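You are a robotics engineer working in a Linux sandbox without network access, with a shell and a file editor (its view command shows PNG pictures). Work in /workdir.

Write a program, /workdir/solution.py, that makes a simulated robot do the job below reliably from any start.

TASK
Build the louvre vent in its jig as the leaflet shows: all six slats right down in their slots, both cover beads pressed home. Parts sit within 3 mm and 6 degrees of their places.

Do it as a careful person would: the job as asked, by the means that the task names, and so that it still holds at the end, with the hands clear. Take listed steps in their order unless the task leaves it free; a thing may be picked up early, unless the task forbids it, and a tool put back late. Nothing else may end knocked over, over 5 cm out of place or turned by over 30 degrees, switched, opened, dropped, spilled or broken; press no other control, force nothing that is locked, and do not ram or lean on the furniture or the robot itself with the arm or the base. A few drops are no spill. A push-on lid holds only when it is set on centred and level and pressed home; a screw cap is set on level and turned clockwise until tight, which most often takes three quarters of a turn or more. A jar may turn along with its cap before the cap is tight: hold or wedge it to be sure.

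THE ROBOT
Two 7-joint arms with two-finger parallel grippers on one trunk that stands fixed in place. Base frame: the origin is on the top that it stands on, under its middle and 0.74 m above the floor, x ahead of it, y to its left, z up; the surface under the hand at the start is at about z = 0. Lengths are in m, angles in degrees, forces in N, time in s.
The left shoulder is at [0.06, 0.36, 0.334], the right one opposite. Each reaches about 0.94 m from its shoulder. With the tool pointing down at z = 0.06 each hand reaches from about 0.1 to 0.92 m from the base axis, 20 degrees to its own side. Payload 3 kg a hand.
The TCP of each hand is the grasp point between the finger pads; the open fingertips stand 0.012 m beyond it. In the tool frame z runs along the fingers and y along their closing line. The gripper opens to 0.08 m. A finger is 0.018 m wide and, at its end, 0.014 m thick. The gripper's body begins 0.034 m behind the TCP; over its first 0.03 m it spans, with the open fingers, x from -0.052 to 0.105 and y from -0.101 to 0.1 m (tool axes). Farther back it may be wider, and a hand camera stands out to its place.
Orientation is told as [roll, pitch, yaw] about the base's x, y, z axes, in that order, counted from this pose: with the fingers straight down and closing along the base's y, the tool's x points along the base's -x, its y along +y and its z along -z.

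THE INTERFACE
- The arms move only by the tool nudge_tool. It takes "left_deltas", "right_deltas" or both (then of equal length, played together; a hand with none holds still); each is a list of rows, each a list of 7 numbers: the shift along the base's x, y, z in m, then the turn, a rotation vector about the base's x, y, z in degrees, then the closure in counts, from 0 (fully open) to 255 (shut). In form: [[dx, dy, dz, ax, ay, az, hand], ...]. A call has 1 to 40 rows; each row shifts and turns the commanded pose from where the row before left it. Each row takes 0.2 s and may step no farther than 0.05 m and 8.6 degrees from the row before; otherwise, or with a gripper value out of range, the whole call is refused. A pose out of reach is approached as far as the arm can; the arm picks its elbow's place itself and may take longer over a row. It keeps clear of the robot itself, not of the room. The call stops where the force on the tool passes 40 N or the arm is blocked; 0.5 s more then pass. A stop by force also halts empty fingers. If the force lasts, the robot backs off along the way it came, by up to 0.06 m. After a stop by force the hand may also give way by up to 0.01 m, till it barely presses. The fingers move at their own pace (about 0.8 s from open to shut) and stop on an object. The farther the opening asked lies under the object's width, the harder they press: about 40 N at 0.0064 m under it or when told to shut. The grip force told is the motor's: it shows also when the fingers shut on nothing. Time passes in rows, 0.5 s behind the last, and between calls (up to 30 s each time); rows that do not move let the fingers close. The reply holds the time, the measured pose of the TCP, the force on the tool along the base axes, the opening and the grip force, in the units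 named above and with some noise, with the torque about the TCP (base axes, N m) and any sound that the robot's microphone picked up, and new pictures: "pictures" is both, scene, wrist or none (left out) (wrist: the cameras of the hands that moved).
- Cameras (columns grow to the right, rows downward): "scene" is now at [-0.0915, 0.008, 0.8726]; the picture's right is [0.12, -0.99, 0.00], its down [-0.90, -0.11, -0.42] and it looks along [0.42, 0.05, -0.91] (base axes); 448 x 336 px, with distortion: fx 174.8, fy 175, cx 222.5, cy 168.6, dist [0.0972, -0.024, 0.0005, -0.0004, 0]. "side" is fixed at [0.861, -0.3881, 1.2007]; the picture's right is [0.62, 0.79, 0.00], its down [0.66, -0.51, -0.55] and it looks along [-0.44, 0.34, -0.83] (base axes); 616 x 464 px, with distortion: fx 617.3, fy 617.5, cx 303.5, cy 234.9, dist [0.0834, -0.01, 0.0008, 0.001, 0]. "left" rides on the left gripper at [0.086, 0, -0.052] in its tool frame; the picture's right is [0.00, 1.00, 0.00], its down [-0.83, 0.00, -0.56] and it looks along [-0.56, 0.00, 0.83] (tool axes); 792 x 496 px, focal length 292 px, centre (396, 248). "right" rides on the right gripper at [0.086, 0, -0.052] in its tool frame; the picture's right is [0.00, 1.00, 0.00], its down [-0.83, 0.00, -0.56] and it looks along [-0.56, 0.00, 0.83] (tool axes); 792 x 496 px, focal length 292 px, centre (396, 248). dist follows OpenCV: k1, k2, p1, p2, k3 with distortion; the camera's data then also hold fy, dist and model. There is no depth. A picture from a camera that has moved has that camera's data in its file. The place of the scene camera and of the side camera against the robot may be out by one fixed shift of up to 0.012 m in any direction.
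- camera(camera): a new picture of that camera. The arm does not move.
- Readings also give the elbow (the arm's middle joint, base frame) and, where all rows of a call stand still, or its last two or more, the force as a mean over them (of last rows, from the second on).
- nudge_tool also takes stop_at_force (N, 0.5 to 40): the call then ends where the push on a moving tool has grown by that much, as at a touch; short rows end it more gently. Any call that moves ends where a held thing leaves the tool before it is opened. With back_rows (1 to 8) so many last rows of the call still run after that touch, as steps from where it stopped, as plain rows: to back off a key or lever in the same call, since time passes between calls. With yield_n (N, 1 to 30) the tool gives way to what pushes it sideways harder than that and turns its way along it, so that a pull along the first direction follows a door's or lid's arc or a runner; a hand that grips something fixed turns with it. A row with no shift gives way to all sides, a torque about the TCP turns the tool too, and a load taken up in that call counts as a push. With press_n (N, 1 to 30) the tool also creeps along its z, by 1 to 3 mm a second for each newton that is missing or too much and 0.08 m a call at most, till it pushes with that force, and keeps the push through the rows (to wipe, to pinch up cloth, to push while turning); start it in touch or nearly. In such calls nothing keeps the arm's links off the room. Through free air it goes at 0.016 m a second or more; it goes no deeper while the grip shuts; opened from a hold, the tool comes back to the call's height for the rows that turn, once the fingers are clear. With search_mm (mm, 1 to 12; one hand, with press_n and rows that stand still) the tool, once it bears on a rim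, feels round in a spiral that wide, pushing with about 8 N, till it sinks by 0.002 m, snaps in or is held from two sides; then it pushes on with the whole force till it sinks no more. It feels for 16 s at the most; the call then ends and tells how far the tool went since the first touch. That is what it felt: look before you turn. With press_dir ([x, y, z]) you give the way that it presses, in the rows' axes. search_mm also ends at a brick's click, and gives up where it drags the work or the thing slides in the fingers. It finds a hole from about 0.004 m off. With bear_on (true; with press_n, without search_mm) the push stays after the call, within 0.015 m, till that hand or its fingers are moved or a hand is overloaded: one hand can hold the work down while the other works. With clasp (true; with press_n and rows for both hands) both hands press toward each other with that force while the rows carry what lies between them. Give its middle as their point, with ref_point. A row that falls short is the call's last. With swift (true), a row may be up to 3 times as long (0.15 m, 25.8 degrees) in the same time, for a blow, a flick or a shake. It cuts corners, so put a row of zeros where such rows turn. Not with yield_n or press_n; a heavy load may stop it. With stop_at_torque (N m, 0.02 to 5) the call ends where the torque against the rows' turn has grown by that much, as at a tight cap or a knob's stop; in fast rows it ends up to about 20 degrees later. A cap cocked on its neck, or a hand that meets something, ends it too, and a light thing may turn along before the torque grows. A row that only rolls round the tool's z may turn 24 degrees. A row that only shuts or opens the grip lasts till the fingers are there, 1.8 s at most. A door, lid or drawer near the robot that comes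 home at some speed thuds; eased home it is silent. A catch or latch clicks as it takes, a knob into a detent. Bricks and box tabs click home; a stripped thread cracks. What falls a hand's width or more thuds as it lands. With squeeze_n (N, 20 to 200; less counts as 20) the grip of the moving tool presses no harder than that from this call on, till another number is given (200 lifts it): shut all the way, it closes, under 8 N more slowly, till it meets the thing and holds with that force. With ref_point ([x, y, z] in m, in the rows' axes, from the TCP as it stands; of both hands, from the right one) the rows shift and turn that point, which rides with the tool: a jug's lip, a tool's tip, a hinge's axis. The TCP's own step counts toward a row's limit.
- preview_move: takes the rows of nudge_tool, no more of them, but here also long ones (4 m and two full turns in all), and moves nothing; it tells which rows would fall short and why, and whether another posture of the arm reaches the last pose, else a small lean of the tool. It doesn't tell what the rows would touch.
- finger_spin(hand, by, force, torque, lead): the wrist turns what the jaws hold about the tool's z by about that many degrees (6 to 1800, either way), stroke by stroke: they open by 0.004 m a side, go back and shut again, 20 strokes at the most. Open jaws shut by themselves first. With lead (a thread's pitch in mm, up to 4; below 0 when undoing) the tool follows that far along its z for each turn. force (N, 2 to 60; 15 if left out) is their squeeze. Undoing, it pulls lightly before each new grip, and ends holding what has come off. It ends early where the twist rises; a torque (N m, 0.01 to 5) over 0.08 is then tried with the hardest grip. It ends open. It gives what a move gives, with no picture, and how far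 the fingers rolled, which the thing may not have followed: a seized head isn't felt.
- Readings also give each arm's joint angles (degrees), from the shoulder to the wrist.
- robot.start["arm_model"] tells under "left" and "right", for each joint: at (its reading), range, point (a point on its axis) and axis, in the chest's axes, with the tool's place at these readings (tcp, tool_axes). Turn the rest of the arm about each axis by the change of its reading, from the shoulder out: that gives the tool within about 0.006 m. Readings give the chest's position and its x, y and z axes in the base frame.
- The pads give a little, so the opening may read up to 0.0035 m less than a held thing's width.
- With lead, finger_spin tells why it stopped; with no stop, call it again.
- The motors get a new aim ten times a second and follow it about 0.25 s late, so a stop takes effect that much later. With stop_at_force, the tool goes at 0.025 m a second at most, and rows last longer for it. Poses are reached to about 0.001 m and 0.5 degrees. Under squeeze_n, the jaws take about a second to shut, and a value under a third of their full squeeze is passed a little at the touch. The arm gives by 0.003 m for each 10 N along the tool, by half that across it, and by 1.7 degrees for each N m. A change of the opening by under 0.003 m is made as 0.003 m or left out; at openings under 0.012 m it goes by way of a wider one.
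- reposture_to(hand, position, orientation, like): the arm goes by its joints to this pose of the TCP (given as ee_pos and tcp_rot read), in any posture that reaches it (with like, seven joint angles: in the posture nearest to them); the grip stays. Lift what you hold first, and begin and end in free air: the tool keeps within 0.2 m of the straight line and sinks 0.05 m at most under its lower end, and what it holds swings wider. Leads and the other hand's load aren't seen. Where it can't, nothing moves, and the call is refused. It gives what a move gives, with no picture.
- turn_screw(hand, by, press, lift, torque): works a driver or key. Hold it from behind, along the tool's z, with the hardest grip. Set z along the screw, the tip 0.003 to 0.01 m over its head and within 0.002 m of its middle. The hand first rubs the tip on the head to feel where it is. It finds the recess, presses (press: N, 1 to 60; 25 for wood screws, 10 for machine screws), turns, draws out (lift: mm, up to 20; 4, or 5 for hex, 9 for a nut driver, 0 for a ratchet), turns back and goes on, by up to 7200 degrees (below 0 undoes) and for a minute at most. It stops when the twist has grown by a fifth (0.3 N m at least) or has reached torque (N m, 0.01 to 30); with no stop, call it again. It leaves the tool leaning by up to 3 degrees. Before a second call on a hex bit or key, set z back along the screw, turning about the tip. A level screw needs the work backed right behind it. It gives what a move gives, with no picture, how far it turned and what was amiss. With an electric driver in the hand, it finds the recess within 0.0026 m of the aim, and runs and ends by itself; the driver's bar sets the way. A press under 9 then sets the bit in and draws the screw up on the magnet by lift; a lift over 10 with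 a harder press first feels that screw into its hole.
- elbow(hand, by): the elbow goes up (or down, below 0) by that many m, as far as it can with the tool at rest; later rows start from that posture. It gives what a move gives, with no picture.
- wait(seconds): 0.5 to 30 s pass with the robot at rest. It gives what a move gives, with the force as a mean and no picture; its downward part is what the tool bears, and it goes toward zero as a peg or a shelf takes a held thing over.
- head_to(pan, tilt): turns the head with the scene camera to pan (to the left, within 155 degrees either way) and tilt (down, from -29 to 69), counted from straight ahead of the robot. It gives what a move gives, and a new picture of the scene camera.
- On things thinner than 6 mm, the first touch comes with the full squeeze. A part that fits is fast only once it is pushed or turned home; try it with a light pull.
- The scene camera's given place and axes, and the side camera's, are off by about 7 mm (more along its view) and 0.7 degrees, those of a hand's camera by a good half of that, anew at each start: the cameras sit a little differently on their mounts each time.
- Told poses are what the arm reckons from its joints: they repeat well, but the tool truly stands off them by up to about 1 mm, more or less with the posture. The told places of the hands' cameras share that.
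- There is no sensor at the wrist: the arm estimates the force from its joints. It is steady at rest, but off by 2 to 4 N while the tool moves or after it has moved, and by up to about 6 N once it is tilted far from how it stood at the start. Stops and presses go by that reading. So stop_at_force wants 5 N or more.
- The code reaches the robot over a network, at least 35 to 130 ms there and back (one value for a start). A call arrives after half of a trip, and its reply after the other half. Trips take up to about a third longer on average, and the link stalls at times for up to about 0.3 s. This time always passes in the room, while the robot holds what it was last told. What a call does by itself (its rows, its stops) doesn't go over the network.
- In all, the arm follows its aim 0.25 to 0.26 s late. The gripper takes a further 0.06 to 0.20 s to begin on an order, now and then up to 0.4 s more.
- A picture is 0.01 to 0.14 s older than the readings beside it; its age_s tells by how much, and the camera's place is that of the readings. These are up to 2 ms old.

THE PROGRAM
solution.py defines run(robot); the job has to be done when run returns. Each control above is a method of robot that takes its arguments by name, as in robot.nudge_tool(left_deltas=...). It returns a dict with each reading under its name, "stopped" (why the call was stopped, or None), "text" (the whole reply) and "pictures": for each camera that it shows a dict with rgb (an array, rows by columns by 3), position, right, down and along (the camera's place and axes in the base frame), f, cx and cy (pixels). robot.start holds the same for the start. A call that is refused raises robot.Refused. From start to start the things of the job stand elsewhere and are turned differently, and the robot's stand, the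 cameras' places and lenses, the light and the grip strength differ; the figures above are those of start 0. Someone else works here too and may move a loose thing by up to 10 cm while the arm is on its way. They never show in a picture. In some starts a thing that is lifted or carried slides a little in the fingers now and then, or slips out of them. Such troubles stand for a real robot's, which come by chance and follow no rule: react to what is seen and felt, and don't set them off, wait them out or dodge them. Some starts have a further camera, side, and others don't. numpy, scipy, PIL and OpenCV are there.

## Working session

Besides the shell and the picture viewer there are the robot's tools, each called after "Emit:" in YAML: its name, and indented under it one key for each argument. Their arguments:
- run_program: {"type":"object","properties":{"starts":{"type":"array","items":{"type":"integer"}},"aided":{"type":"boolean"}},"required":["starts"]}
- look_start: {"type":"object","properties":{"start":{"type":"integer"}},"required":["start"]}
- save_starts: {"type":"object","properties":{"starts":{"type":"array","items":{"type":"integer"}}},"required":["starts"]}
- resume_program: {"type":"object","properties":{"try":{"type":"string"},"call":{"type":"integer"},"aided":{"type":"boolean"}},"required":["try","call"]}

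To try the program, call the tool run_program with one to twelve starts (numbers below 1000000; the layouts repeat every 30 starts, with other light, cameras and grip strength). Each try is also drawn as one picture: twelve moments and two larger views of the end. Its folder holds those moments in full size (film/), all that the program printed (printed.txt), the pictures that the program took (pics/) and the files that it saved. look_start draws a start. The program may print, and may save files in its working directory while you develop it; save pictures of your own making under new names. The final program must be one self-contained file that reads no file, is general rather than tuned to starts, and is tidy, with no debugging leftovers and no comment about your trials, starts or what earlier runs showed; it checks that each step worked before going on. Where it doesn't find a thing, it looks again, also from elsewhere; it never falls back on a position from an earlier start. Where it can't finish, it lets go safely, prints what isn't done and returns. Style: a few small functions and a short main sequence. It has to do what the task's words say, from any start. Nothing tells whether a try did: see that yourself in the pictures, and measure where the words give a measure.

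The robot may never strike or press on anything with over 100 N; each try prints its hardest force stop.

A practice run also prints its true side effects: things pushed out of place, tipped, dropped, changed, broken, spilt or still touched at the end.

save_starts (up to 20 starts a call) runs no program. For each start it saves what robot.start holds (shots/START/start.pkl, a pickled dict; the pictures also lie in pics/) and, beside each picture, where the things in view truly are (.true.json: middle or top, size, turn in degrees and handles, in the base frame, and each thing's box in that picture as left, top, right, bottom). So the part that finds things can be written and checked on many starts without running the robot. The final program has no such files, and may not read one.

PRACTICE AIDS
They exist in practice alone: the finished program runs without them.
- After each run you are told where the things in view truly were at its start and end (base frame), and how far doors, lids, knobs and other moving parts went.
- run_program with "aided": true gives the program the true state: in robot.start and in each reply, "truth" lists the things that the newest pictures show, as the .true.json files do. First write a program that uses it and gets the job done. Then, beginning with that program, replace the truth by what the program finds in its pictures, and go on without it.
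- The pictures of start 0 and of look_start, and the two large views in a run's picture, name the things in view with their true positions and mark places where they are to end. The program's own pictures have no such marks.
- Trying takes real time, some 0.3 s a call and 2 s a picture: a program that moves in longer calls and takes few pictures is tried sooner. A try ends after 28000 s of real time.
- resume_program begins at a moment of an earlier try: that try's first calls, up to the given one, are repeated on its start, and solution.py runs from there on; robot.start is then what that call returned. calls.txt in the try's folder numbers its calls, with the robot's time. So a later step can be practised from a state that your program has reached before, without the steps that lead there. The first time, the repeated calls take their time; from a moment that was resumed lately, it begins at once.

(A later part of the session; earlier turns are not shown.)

View /workdir/dev/m_side.png

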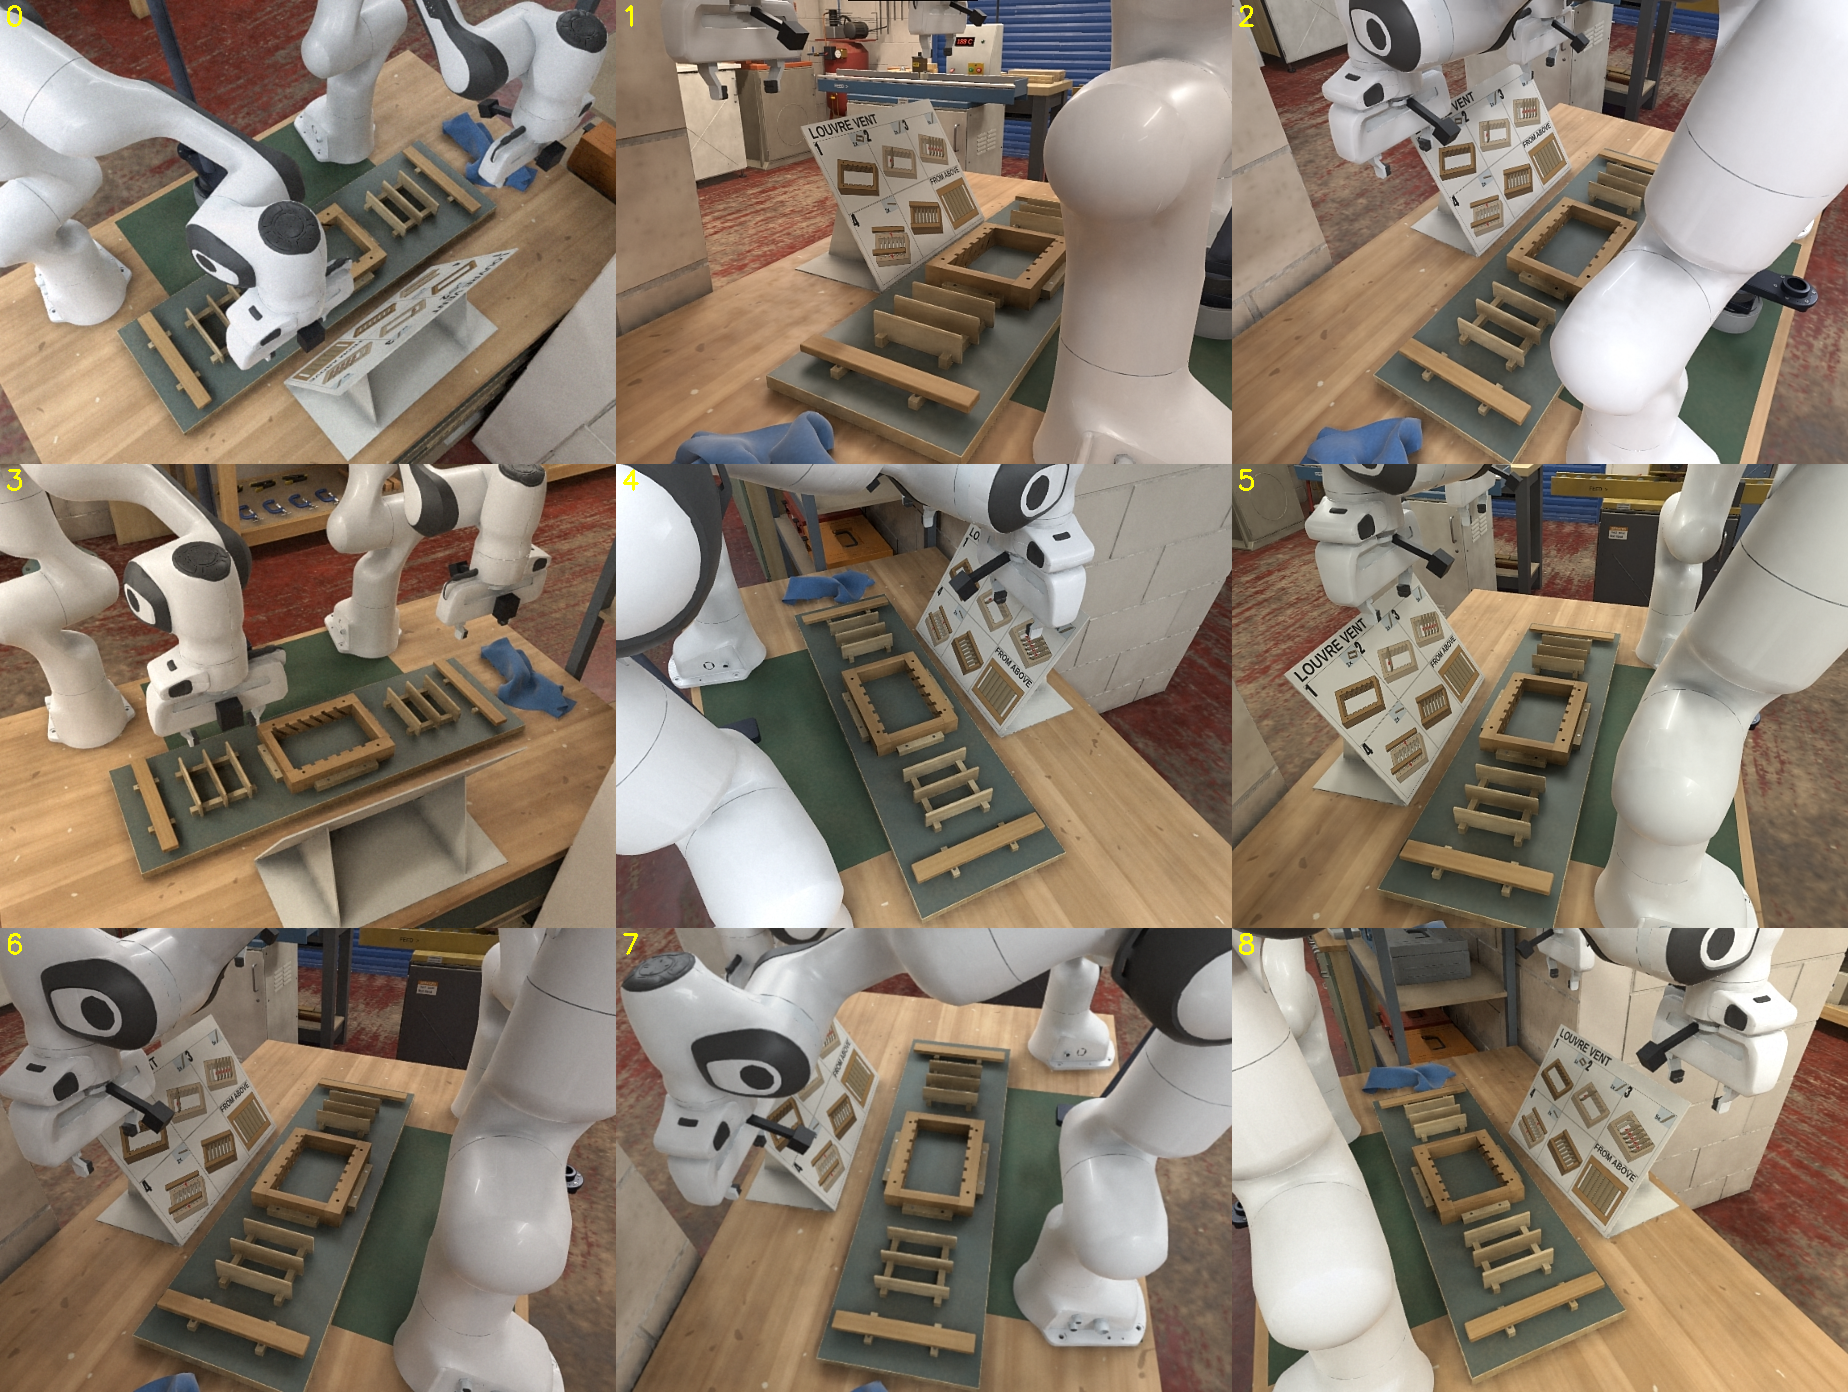

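View /workdir/dev/m_scene.png

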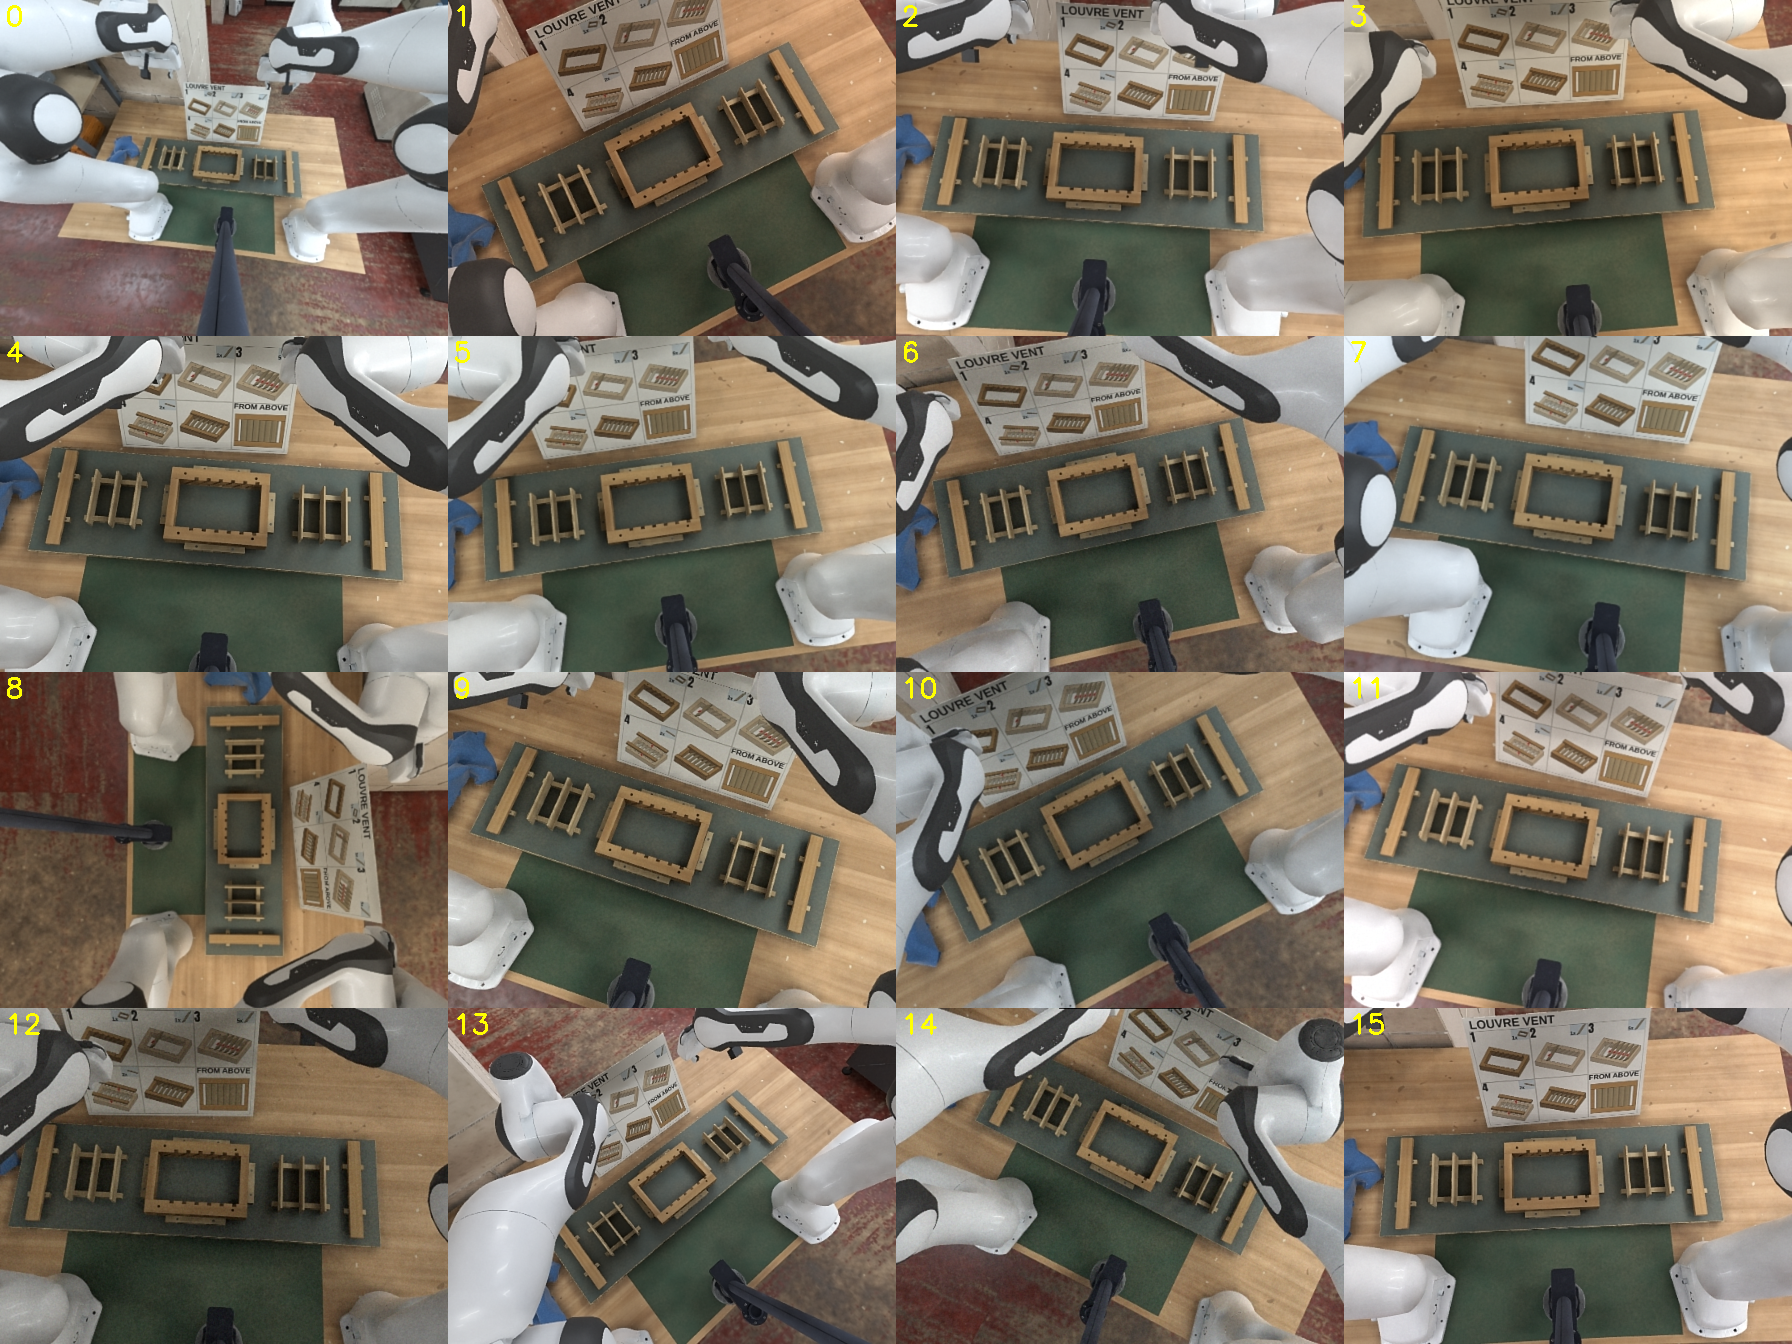

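```bash
cd /workdir; cat > dev/lib.py <<'E'
import numpy as np, pickle, json
from scipy.spatial.transform import Rotation as Rot
R0=np.diag([-1.,1.,-1.])
def rpy(r=0,p=0,y=0): return Rot.from_euler('xyz',[r,p,y],degrees=True)
class Arm:
    def __init__(s,robot,side):
        s.robot=robot; s.side=side; s.last=robot.start; s.grip=0
        s.p=np.array(robot.start[side+'_ee_pos'],float); s.r=rpy(*robot.start[side+'_tcp_rot'])
    def rows(s,p,r,step=0.04,turn=8.0,grip=None):
        if grip is not None: s.grip=grip
        d=np.array(p,float)-s.p; w=(r*s.r.inv()).as_rotvec(degrees=True)
        n=int(max(1,np.ceil(np.linalg.norm(d)/step),np.ceil(np.linalg.norm(w)/turn)))
        s.p=np.array(p,float); s.r=r
        return [[*map(float,d/n),*map(float,w/n),s.grip]]*n
    def go(s,p,r=None,step=0.04,turn=8.0,grip=None,hold=0,**kw):
        rows=s.rows(p,s.r if r is None else r,step,turn,grip)+[[0,0,0,0,0,0,s.grip]]*hold
        o=s.robot.nudge_tool(**{s.side+'_deltas':rows},**kw); s.last=o
        print(s.side,'t',o['time_s'],'cmd',s.p.round(4),s.r.as_euler('xyz',degrees=True).round(1),'is',o[s.side+'_ee_pos'],o[s.side+'_tcp_rot'],'F',o[s.side+'_ft_force'],'T',o[s.side+'_torque'],'open',o[s.side+'_opening'],o[s.side+'_grip_force'],'stop',o['stopped'], o[s.side+'_joint angles'], o.get('sound'))
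        if o['stopped']:
            s.p=np.array(o[s.side+'_ee_pos'],float); s.r=rpy(*o[s.side+'_tcp_rot'])
        return o
    def cam_at(s,c,r,**kw):
        p=np.array(c)-r.apply(R0@np.array([0.086,0,-0.052]))
        return s.go(p,r,hold=2,pictures='wrist',**kw)
E
cat dev/lib.py > solution.py; cat >> solution.py <<'E'
def run(robot):
    print(robot.start['truth'])
    L=Arm(robot,'left'); R=Arm(robot,'right')
    fx,fy=0.31,0.07
    R.go([0.4,-0.35,0.35])
    L.go([0.35,0.2,0.36])
    o=L.cam_at([0.25,0.06,0.33],rpy(0,-20,0))
    print(o['text'])
    L.cam_at([0.25,0.06,0.25],rpy(0,-30,0))
    L.cam_at([fx,fy,0.25],rpy(0,34,0))
    L.cam_at([fx,fy,0.19],rpy(0,34,0))
    L.cam_at([fx-0.04,fy,0.14],rpy(0,0,0))
    L.cam_at([fx-0.02,fy+0.06,0.13],rpy(0,0,0))
    L.cam_at([fx-0.02,fy-0.06,0.13],rpy(0,0,0))
    L.cam_at([fx-0.06,fy+0.25,0.18],rpy(0,0,0))
    L.cam_at([fx-0.06,fy+0.25,0.13],rpy(0,0,0))
    L.cam_at([fx-0.06,fy+0.37,0.13],rpy(0,0,0))
    L.go([fx,fy+0.37,0.2],rpy(0,0,-90))
    L.cam_at([fx,fy+0.47,0.13],rpy(0,0,-90))
    L.cam_at([fx,fy+0.52,0.09],rpy(0,0,-90))
    L.go([fx,fy+0.37,0.2],rpy(0,0,-90))
    L.cam_at([fx,fy+0.15,0.15],rpy(0,0,-90))
    L.cam_at([fx,fy+0.05,0.15],rpy(0,0,-90))
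E
```

```text
(no output)
```

Emit:
run_program:
  starts: [0]
  aided: true

```text
start 0: the program ran to its end; ended at 32 s after 18 calls; force stops 0; side effects: none; picture: runs/004_start0/film.png
truly, at the start (base frame, m): louvre slat middle [0.31, 0.265, 0.043], turned -90.0 degrees; louvre slat middle [0.31, 0.315, 0.043], turned -90.0 degrees; louvre slat middle [0.31, 0.365, 0.043], turned -90.0 degrees; louvre slat middle [0.31, -0.125, 0.043], turned -90.0 degrees; louvre slat middle [0.31, -0.175, 0.043], turned -90.0 degrees; louvre slat middle [0.31, -0.225, 0.043], turned -90.0 degrees; cover bead middle [0.31, -0.3, 0.033], turned 0.0 degrees; cover bead middle [0.31, 0.44, 0.033], turned 0.0 degrees; louvre vent leaflet middle [0.564, 0.061, 0.133], turned -88.0 degrees; louvre frame middle [0.31, 0.07, 0.038], turned -90.0 degrees
truly, at the end (base frame, m): louvre slat middle [0.31, 0.265, 0.043], turned -90.0 degrees; louvre slat middle [0.31, 0.315, 0.043], turned -90.0 degrees; louvre slat middle [0.31, 0.365, 0.043], turned -90.0 degrees; louvre slat middle [0.31, -0.125, 0.043], turned -90.0 degrees; louvre slat middle [0.31, -0.175, 0.043], turned -90.0 degrees; louvre slat middle [0.31, -0.225, 0.043], turned -90.0 degrees; cover bead middle [0.31, -0.3, 0.033], turned 0.0 degrees; cover bead middle [0.31, 0.44, 0.033], turned 0.0 degrees; blue buffing cloth middle [0.301, 0.605, 0.018], its own corners [[0.192, 0.576, 0.001], [0.3, 0.602, 0.001], [0.421, 0.672, 0.001], [0.324, 0.541, 0.001]], 26% lying open; louvre frame middle [0.31, 0.07, 0.038], turned -90.0 degrees; louvre vent kit board middle [0.31, 0.07, 0.018], turned -90.0 degrees
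0701, 0.0875] [-0.1, -0.1, 0.2] F [1.6, -0.5, 0.6] T [0.13, 0.27, 0.14] open 0.0799 0.0 stop None [17.1, 9.7, 24.6, 153.2, -12.9, 18.3, 53.9] None
left t 15.1 cmd [0.376 0.13  0.078] [0. 0. 0.] is [0.3758, 0.1299, 0.0776] [-0.1, -0.1, 0.2] F [0.9, 0.6, -1.2] T [0.05, 0.22, 0.25] open 0.0799 0.1 stop None [11.4, 8.8, 21.8, 157.1, -12.7, 14.8, 45.4] None
left t 16.6 cmd [0.376 0.01  0.078] [0. 0. 0.] is [0.376, 0.0095, 0.0777] [-0.1, -0.1, 0.3] F [0.4, -0.1, -0.4] T [0.17, 0.13, -0.01] open 0.0799 0.1 stop None [22.0, 18.2, 23.0, 142.0, -18.9, 22.1, 61.8] None
left t 19.8 cmd [0.336 0.32  0.128] [0. 0. 0.] is [0.3363, 0.3205, 0.1268] [0.1, -0.1, 0.1] F [-0.7, -1.5, -0.9] T [0.37, 0.1, -0.01] open 0.0799 0.1 stop None [-38.0, -32.0, 64.1, 173.7, 55.8, 35.1, -27.9] None
left t 21.1 cmd [0.336 0.32  0.078] [0. 0. 0.] is [0.3364, 0.3204, 0.0775] [0.1, -0.1, 0.1] F [-0.5, -0.4, 1.3] T [0.2, 0.01, 0.17] open 0.0799 0.1 stop None [-57.4, -9.6, 81.3, 173.3, 49.6, 12.4, -25.0] None
left t 22.7 cmd [0.336 0.44  0.078] [0. 0. 0.] is [0.3355, 0.4402, 0.0772] [0.0, -0.1, 0.2] F [1.8, -1.3, -0.1] T [0.14, 0.3, -0.11] open 0.0799 0.0 stop None [-81.4, -6.8, 77.4, 173.2, 38.9, 10.5, -42.3] None
left t 25.7 cmd [0.31 0.44 0.2 ] [  0.   0. -90.] is [0.3097, 0.4402, 0.1992] [0.2, 0.2, -90.2] F [0.3, -0.2, -1.4] T [0.11, 0.17, 0.0] open 0.0799 0.0 stop None [-62.3, -64.0, 58.4, 173.9, 56.1, 67.0, -146.9] None
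left t 27.5 cmd [0.31  0.454 0.078] [  0.   0. -90.] is [0.3097, 0.4542, 0.0774] [0.0, 0.1, -90.1] F [0.6, 2.4, 0.7] T [-0.22, 0.05, 0.07] open 0.0799 0.1 stop None [-85.1, -59.4, 97.2, 170.7, 91.6, 58.6, -164.4] None
left t 28.9 cmd [0.31  0.504 0.038] [  0.   0. -90.] is [0.3093, 0.5042, 0.0373] [0.0, 0.1, -90.1] F [1.7, 0.6, 2.6] T [-0.02, 0.16, 0.09] open 0.0799 0.1 stop None [-105.5, -62.4, 108.7, 164.3, 99.9, 58.4, -178.0] None
left t 30.6 cmd [0.31 0.44 0.2 ] [  0.   0. -90.] is [0.3092, 0.4405, 0.1991] [0.0, 0.1, -90.0] F [1.4, 3.0, -0.5] T [-0.13, 0.38, 0.11] open 0.0799 0.0 stop None [-68.8, -73.9, 64.9, 172.7, 63.1, 77.0, -152.1] None
left t 31.4 cmd [0.31  0.134 0.098] [  0.   0. -90.] is [0.3092, 0.4233, 0.194] [0.0, 0.1, -90.1] F [2.2, -0.5, -1.0] T [0.12, 0.37, 0.11] open 0.0799 0.1 stop None [-64.4, -74.8, 65.9, 173.7, 64.4, 77.4, -148.6] None
left t 32.2 cmd [0.31  0.034 0.098] [  0.   0. -90.] is [0.3092, 0.4235, 0.194] [0.0, 0.1, -90.1] F [1.8, -0.5, -1.2] T [0.12, 0.33, 0.1] open 0.0799 0.1 stop None [-64.5, -74.8, 65.8, 173.7, 64.4, 77.4, -148.7] None
```

```bash
cd /workdir; ls runs/004_start0 runs/004_start0/pics; cut -c1-1500 runs/004_start0/printed.txt | head -40; cat runs/004_start0/calls.txt | cut -c1-200
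```

```text
runs/004_start0:
calls.txt
film
film.png
pics
printed.txt
solution.py

runs/004_start0/pics:
000_left.json
000_left.png
000_right.json
000_right.png
000_scene.json
000_scene.png
000_side.json
000_side.png
003_left.json
003_left.png
005_left.json
005_left.png
006_left.json
006_left.png
007_left.json
007_left.png
009_left.json
009_left.png
010_left.json
010_left.png
011_left.json
011_left.png
012_left.json
012_left.png
014_left.json
014_left.png
015_left.json
015_left.png
018_left.json
018_left.png
019_left.json
019_left.png
021_left.json
021_left.png
023_left.json
023_left.png
[{'name': 'louvre slat', 'centre': [0.31, 0.265, 0.043], 'size': [0.006, 0.131, 0.04], 'yaw': -90.0, 'tilt': 0, 'foot_top_z': [0.023, 0.063]}, {'name': 'louvre slat', 'centre': [0.31, 0.315, 0.043], 'size': [0.006, 0.131, 0.04], 'yaw': -90.0, 'tilt': 0, 'foot_top_z': [0.023, 0.063]}, {'name': 'louvre slat', 'centre': [0.31, 0.365, 0.043], 'size': [0.006, 0.131, 0.04], 'yaw': -90.0, 'tilt': 0, 'foot_top_z': [0.023, 0.063]}, {'name': 'louvre slat', 'centre': [0.31, -0.125, 0.043], 'size': [0.006, 0.131, 0.04], 'yaw': -90.0, 'tilt': 0, 'foot_top_z': [0.023, 0.063]}, {'name': 'louvre slat', 'centre': [0.31, -0.175, 0.043], 'size': [0.006, 0.131, 0.04], 'yaw': -90.0, 'tilt': 0, 'foot_top_z': [0.023, 0.063]}, {'name': 'louvre slat', 'centre': [0.31, -0.225, 0.043], 'size': [0.006, 0.131, 0.04], 'yaw': -90.0, 'tilt': 0, 'foot_top_z': [0.023, 0.063]}, {'name': 'cover bead', 'centre': [0.31, -0.3, 0.033], 'size': [0.236, 0.03, 0.02], 'yaw': 0.0, 'tilt': 0, 'foot_top_z': [0.023, 0.043]}, {'name': 'cover bead', 'centre': [0.31, 0.44, 0.033], 'size': [0.236, 0.03, 0.02], 'yaw': 0.0, 'tilt': 0, 'foot_top_z': [0.023, 0.043]}, {'name': 'louvre vent leaflet', 'centre': [0.564, 0.061, 0.133], 'size': [0.42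, 0.193, 0.265], 'yaw': -88.0, 'tilt': 0, 'foot_top_z': [0.0, 0.265]}, {'name': 'louvre frame', 'centre': [0.31, 0.07, 0.038], 'size': [0.236, 0.178, 0.036], 'yaw': -90.0, 'tilt': 0, 'foot_top_z': [0.02, 0.056]}]
right t 2.6 cmd [ 0.4  -0.35  0.35] [0. 0. 0.] is [0.4011, -0.3495, 0.3505] [0.0, 0.0, 0.1] F [0.5, -0.1, 0.1] T [0.05, -0.05, -0.09] open 0.0799 0.0 stop None [8.4, -38.8, -5.9, 151.7, -4.0, 66.9, 5.3] None
left t 4.3 cmd [0.35 0.2  0.36] [0. 0. 0.] is [0.3493, 0.2003, 0.3598] [0.1, -0.2, 0.1] F [1.7, 2.1, 1.1] T [-0.18, 0.55, -0.04] open 0.0799 0.0 stop None [10.1, -43.0, 16.3, 151.8, 11.6, 70.2, 18.3] None
left t 6.1 cmd [0.3486 0.06   0.3105] [  0. -20.   0.] is [0.3485, 0.0603, 0.3102] [-0.1, -19.9, 0.2] F [0.9, 1.3, -1.5] T [-0.11, 0.24, 0.17] open 0.0799 0.1 stop None [10.3, -35.6, 40.7, 154.2, 11.8, 41.0, 40.2] None
time_s: 6.1
left_ee_pos: [0.3485, 0.0603, 0.3102]
left_tcp_rot: [-0.1, -19.9, 0.2]
left_ft_force: [0.9, 1.3, -1.5]
left_mean force: [1.4, 0.28, -1.41]
left_torque: [-0.11, 0.24, 0.17]
left_opening: 0.0799
left_grip_force: 0.1
left_joint angles: [10.3, -35.6, 40.7, 154.2, 11.8, 41.0, 40.2]
left_elbow: [-0.081, 0.3309, 0.6269]
right_ee_pos: [0.401, -0.3496, 0.3504]
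right_tcp_rot: [0.0, 0.0, 0.0]
right_ft_force: [0.3, 0.0, 0.0]
right_mean force: [0.36, -0.03, 0.08]
right_torque: [0.05, -0.06, -0.09]
right_opening: 0.0799
right_grip_force: 0.1
right_joint angles: [8.4, -38.8, -5.9, 151.7, -4.0, 66.9, 5.3]
right_elbow: [-0.0711, -0.388, 0.632]
left joints allow a turn about the tool's z of: [280.0, -110.0]
chest position: [-0.0, 0.0001, 0.334]
chest axes: [[1.0, 0.0, 0.0], [0.0, 1.0, 0.0], [0.0, 0.0, 1.0]]
head pan, tilt: [6.7, 65.1]
left t 7.5 cmd [0.3505 0.06   0.248 ] [  0. -30.   0.] is [0.3499, 0.0603, 0.2474] [0.0, -30.0, -0.1] F [1.6, 1.2, 0.8] T [0.09, 0.2, 0.12] open 0.0799 0.1 stop None [1.9, -33.2, 55.2, 162.6, 6.3, 20.1, 50.7] None
left t 10.3 cmd [0.3522 0.07   0.1588] [ 0. 34.  0.] is [0.3518, 0.0703, 0.1584] [-0.2, 33.8, -0.1] F [1.6, 0.9, 0.1] T [0.09, 0.11, 0.07] open 0.0799 0.0 stop None [2.2, 10.3, 34.8, 135.1, 15.8, 64.6, 27.5] None
left t 11.7 cmd [0.3522 0.07   0.0988] [ 0. 34.  0.] is [0.3518, 0.0696, 0.0982] [-0.1, 34.0, -0.1] F [1.4, 1.1, 0.1] T [-0.02, 0.15, 0.24] open 0.0799 0.0 stop None [4.2, 19.7, 32.5, 135.2, 11.6, 56.2, 28.8] None
left t 13.7 cmd [0.356 0.07  0.088] [0. 0. 0.] is [0.3561, 0.0701, 0.0875] [-0.1, -0.1, 0.2] F [1.6, -0.5, 0.6] T [0.13, 0.27, 0.14] open 0.0799 0.0 stop None [17.1, 9.7, 24.6, 153.2, -12.9, 18.3, 53.9] None
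left t 15.1 cmd [0.376 0.13  0.078] [0. 0. 0.] is [0.3758, 0.1299, 0.0776] [-0.1, -0.1, 0.2] F [0.9, 0.6, -1.2] T [0.05, 0.22, 0.25] open 0.0799 0.1 stop None [11.4, 8.8, 21.8, 157.1, -12.7, 14.8, 45.4] None
left t 16.6 cmd [0.376 0.01  0.078] [0. 0. 0.] is [0.376, 0.0095, 0.0777] [-0.1, -0.1, 0.3] F [0.4, -0.1, -0.4] T [0.17, 0.13, -0.01] open 0.0799 0.1 stop None [22.0, 18.2, 23.0, 142.0, -18.9, 22.1, 61.8] None
left t 19.8 cmd [0.336 0.32  0.128] [0. 0. 0.] is [0.3363, 0.3205, 0.1268] [0.1, -0.1, 0.1] F [-0.7, -1.5, -0.9] T [0.37, 0.1, -0.01] open 0.0799 0.1 stop None [-38.0, -32.0, 64.1, 173.7, 55.8, 35.1, -27.9] None
left t 21.1 cmd [0.336 0.32  0.078] [0. 0. 0.] is [0.3364, 0.3204, 0.0775] [0.1, -0.1, 0.1] F [-0.5, -0.4, 1.3] T [0.2, 0.01, 0.17] open 0.0799 0.1 stop None [-57.4, -9.6, 81.3, 173.3, 49.6, 12.4, -25.0] None
left t 22.7 cmd [0.336 0.44  0.078] [0. 0. 0.] is [0.3355, 0.4402, 0.0772] [0.0, -0.1, 0.2] F [1.8, -1.3, -0.1] T [0.14, 0.3, -0.11] open 0.0799 0.0 stop None [-81.4, -6.8, 77.4, 173.2, 38.9, 10.5, -42.3] None
left t 25.7 cmd [0.31 0.44 0.2 ] [  0.   0. -90.] is [0.3097, 0.4402, 0.1992] [0.2, 0.2, -90.2] F [0.3, -0.2, -1.4] T [0.11, 0.17, 0.0] open 0.0799 0.0 stop None [-62.3, -64.0, 58.4, 173.9, 56.1, 67.0, -146.9] None
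left t 27.5 cmd [0.31  0.454 0.078] [  0.   0. -90.] is [0.3097, 0.4542, 0.0774] [0.0, 0.1, -90.1] F [0.6, 2.4, 0.7] T [-0.22, 0.05, 0.07] open 0.0799 0.1 stop None [-85.1, -59.4, 97.2, 170.7, 91.6, 58.6, -164.4] None
left t 28.9 cmd [0.31  0.504 0.038] [  0.   0. -90.] is [0.3093, 0.5042, 0.0373] [0.0, 0.1, -90.1] F [1.7, 0.6, 2.6] T [-0.02, 0.16, 0.09] open 0.0799 0.1 stop None [-105.5, -62.4, 108.7, 164.3, 99.9, 58.4, -178.0] None
left t 30.6 cmd [0.31 0.44 0.2 ] [  0.   0. -90.] is [0.3092, 0.4405, 0.1991] [0.0, 0.1, -90.0] F [1.4, 3.0, -0.5] T [-0.13, 0.38, 0.11] open 0.0799 0.0 stop None [-68.8, -73.9, 64.9, 172.7, 63.1, 77.0, -152.1] None
1 2.6 s nudge_tool
2 4.3 s nudge_tool
3 6.1 s nudge_tool
4 7.5 s nudge_tool
5 10.3 s nudge_tool
6 11.7 s nudge_tool
7 13.7 s nudge_tool
8 15.1 s nudge_tool
9 16.6 s nudge_tool
10 19.8 s nudge_tool
11 21.1 s nudge_tool
12 22.7 s nudge_tool
13 25.7 s nudge_tool
14 27.5 s nudge_tool
15 28.9 s nudge_tool
16 30.6 s nudge_tool
17 31.4 s nudge_tool
18 32.2 s nudge_tool
```

View /workdir/runs/004_start0/pics/005_left.png

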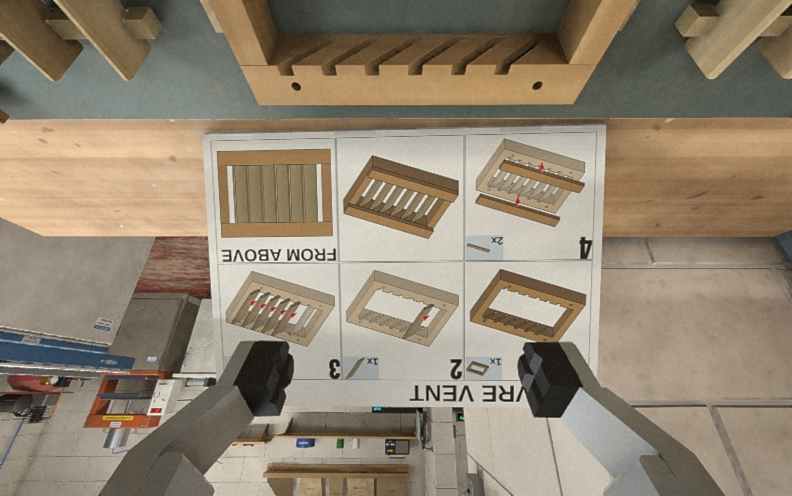

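View /workdir/runs/004_start0/pics/007_left.png

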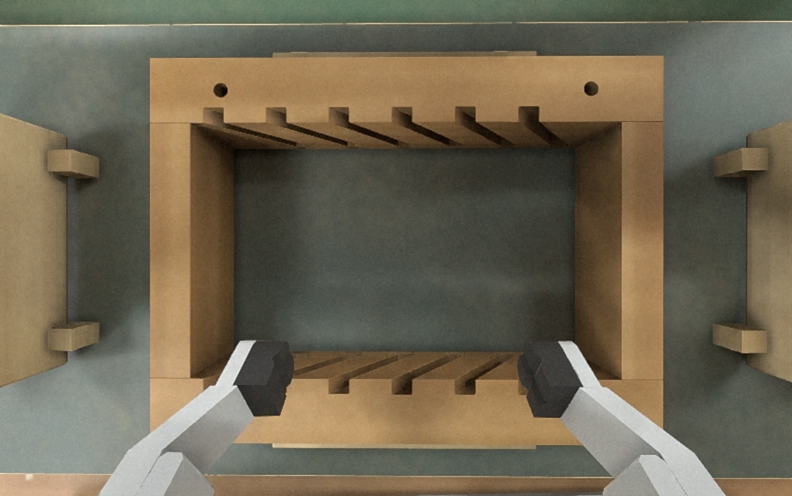

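View /workdir/runs/004_start0/pics/009_left.png

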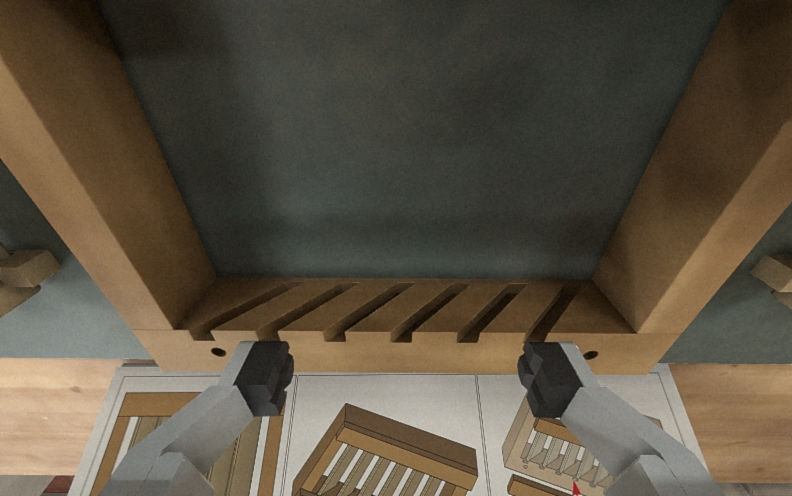

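View /workdir/runs/004_start0/pics/014_left.png

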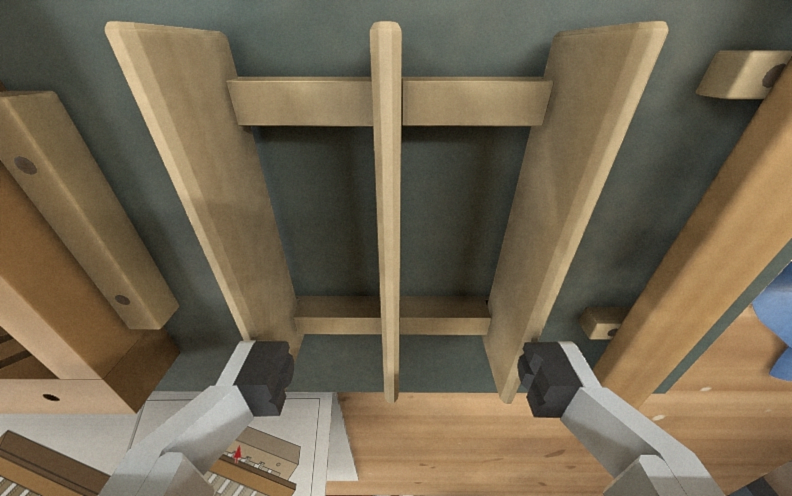

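View /workdir/runs/004_start0/pics/019_left.png

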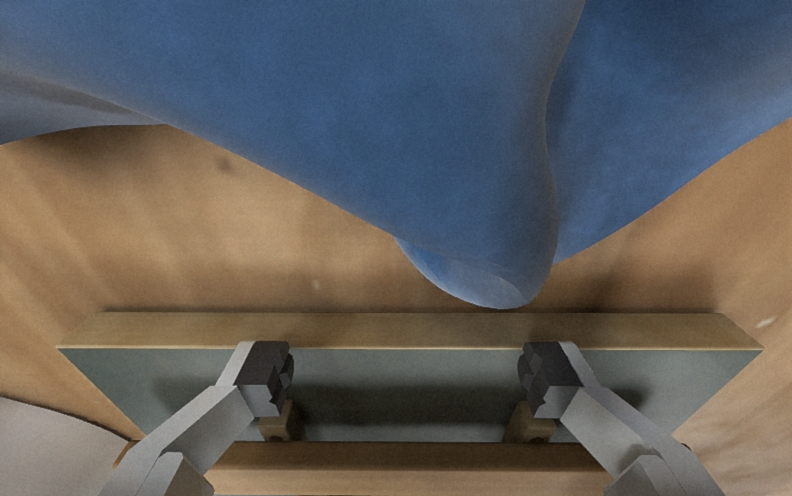

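```bash
cd /workdir; cat > dev/v.py <<'E'
import cv2,json,numpy as np
def load(path):
    c=json.load(open(path+'.json')); c={k:(np.array(v) if isinstance(v,list) else v) for k,v in c.items()}
    c['rgb']=cv2.imread(path+'.png')[...,::-1].copy(); return c
def proj(c,P):
    d=np.asarray(P,float)-c['position']; x=d@c['right']; y=d@c['down']; z=d@c['along']
    x=x/z;y=y/z
    if 'dist' in c:
        k1,k2,p1,p2,k3=c['dist']; r=x*x+y*y; g=1+k1*r+k2*r*r+k3*r**3
        x,y=x*g+2*p1*x*y+p2*(r+2*x*x), y*g+p1*(r+2*y*y)+2*p2*x*y
    return np.stack([c['cx']+c['f']*x,c['cy']+c.get('fy',c['f'])*y],-1)
def back(c,uv,axis=2,val=0.056):
    uv=np.asarray(uv,float)
    d=c['along']+((uv[...,:1]-c['cx'])*c['right']+(uv[...,1:]-c['cy'])*c['down'])/c['f']
    t=(val-c['position'][axis])/d[...,axis]
    return c['position']+d*t[...,None]
def ortho(c,o,u,v,w,h,res):
    a,b=np.meshgrid(np.arange(int(w/res))*res,np.arange(int(h/res))*res)
    P=np.array(o)+a[...,None]*np.array(u)+b[...,None]*np.array(v)
    m=proj(c,P).astype(np.float32)
    return cv2.remap(c['rgb'],m[...,0],m[...,1],cv2.INTER_CUBIC)
def save(n,im): cv2.imwrite(n,np.ascontiguousarray(im[...,::-1]))
E
cd dev; python3 -c "
from v import *
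c=load('../runs/004_start0/pics/005_left')
im=c['rgb'][120:410,195:615][::-1,::-1]
save('leaf.png',cv2.resize(im,None,fx=4,fy=4,interpolation=cv2.INTER_CUBIC))
ims=[]
for n in ('009','010','011','005'):
    c=load(f'../runs/004_start0/pics/{n}_left')
    im=ortho(c,[0.31+0.059,0.07-0.12,0.066],[0,1,0],[0,0,-1],0.24,0.05,0.00015)
    im=np.clip(im*1.8,0,255).astype(np.uint8)
    for k in range(0,25): cv2.line(im,(int(k*0.01/0.00015),0),(int(k*0.01/0.00015),15),(255,255,0),1); cv2.putText(im,str(k*10-120),(int(k*0.01/0.00015),28),0,0.4,(255,255,0))
    for k in range(0,5): cv2.line(im,(0,int(k*0.01/0.00015)),(25,int(k*0.01/0.00015)),(255,255,0),1); cv2.putText(im,str(66-k*10),(28,int(k*0.01/0.00015)),0,0.4,(255,255,0))
    ims.append(im)
save('rail.png',np.vstack(ims))
"
```

```text
(no output)
```

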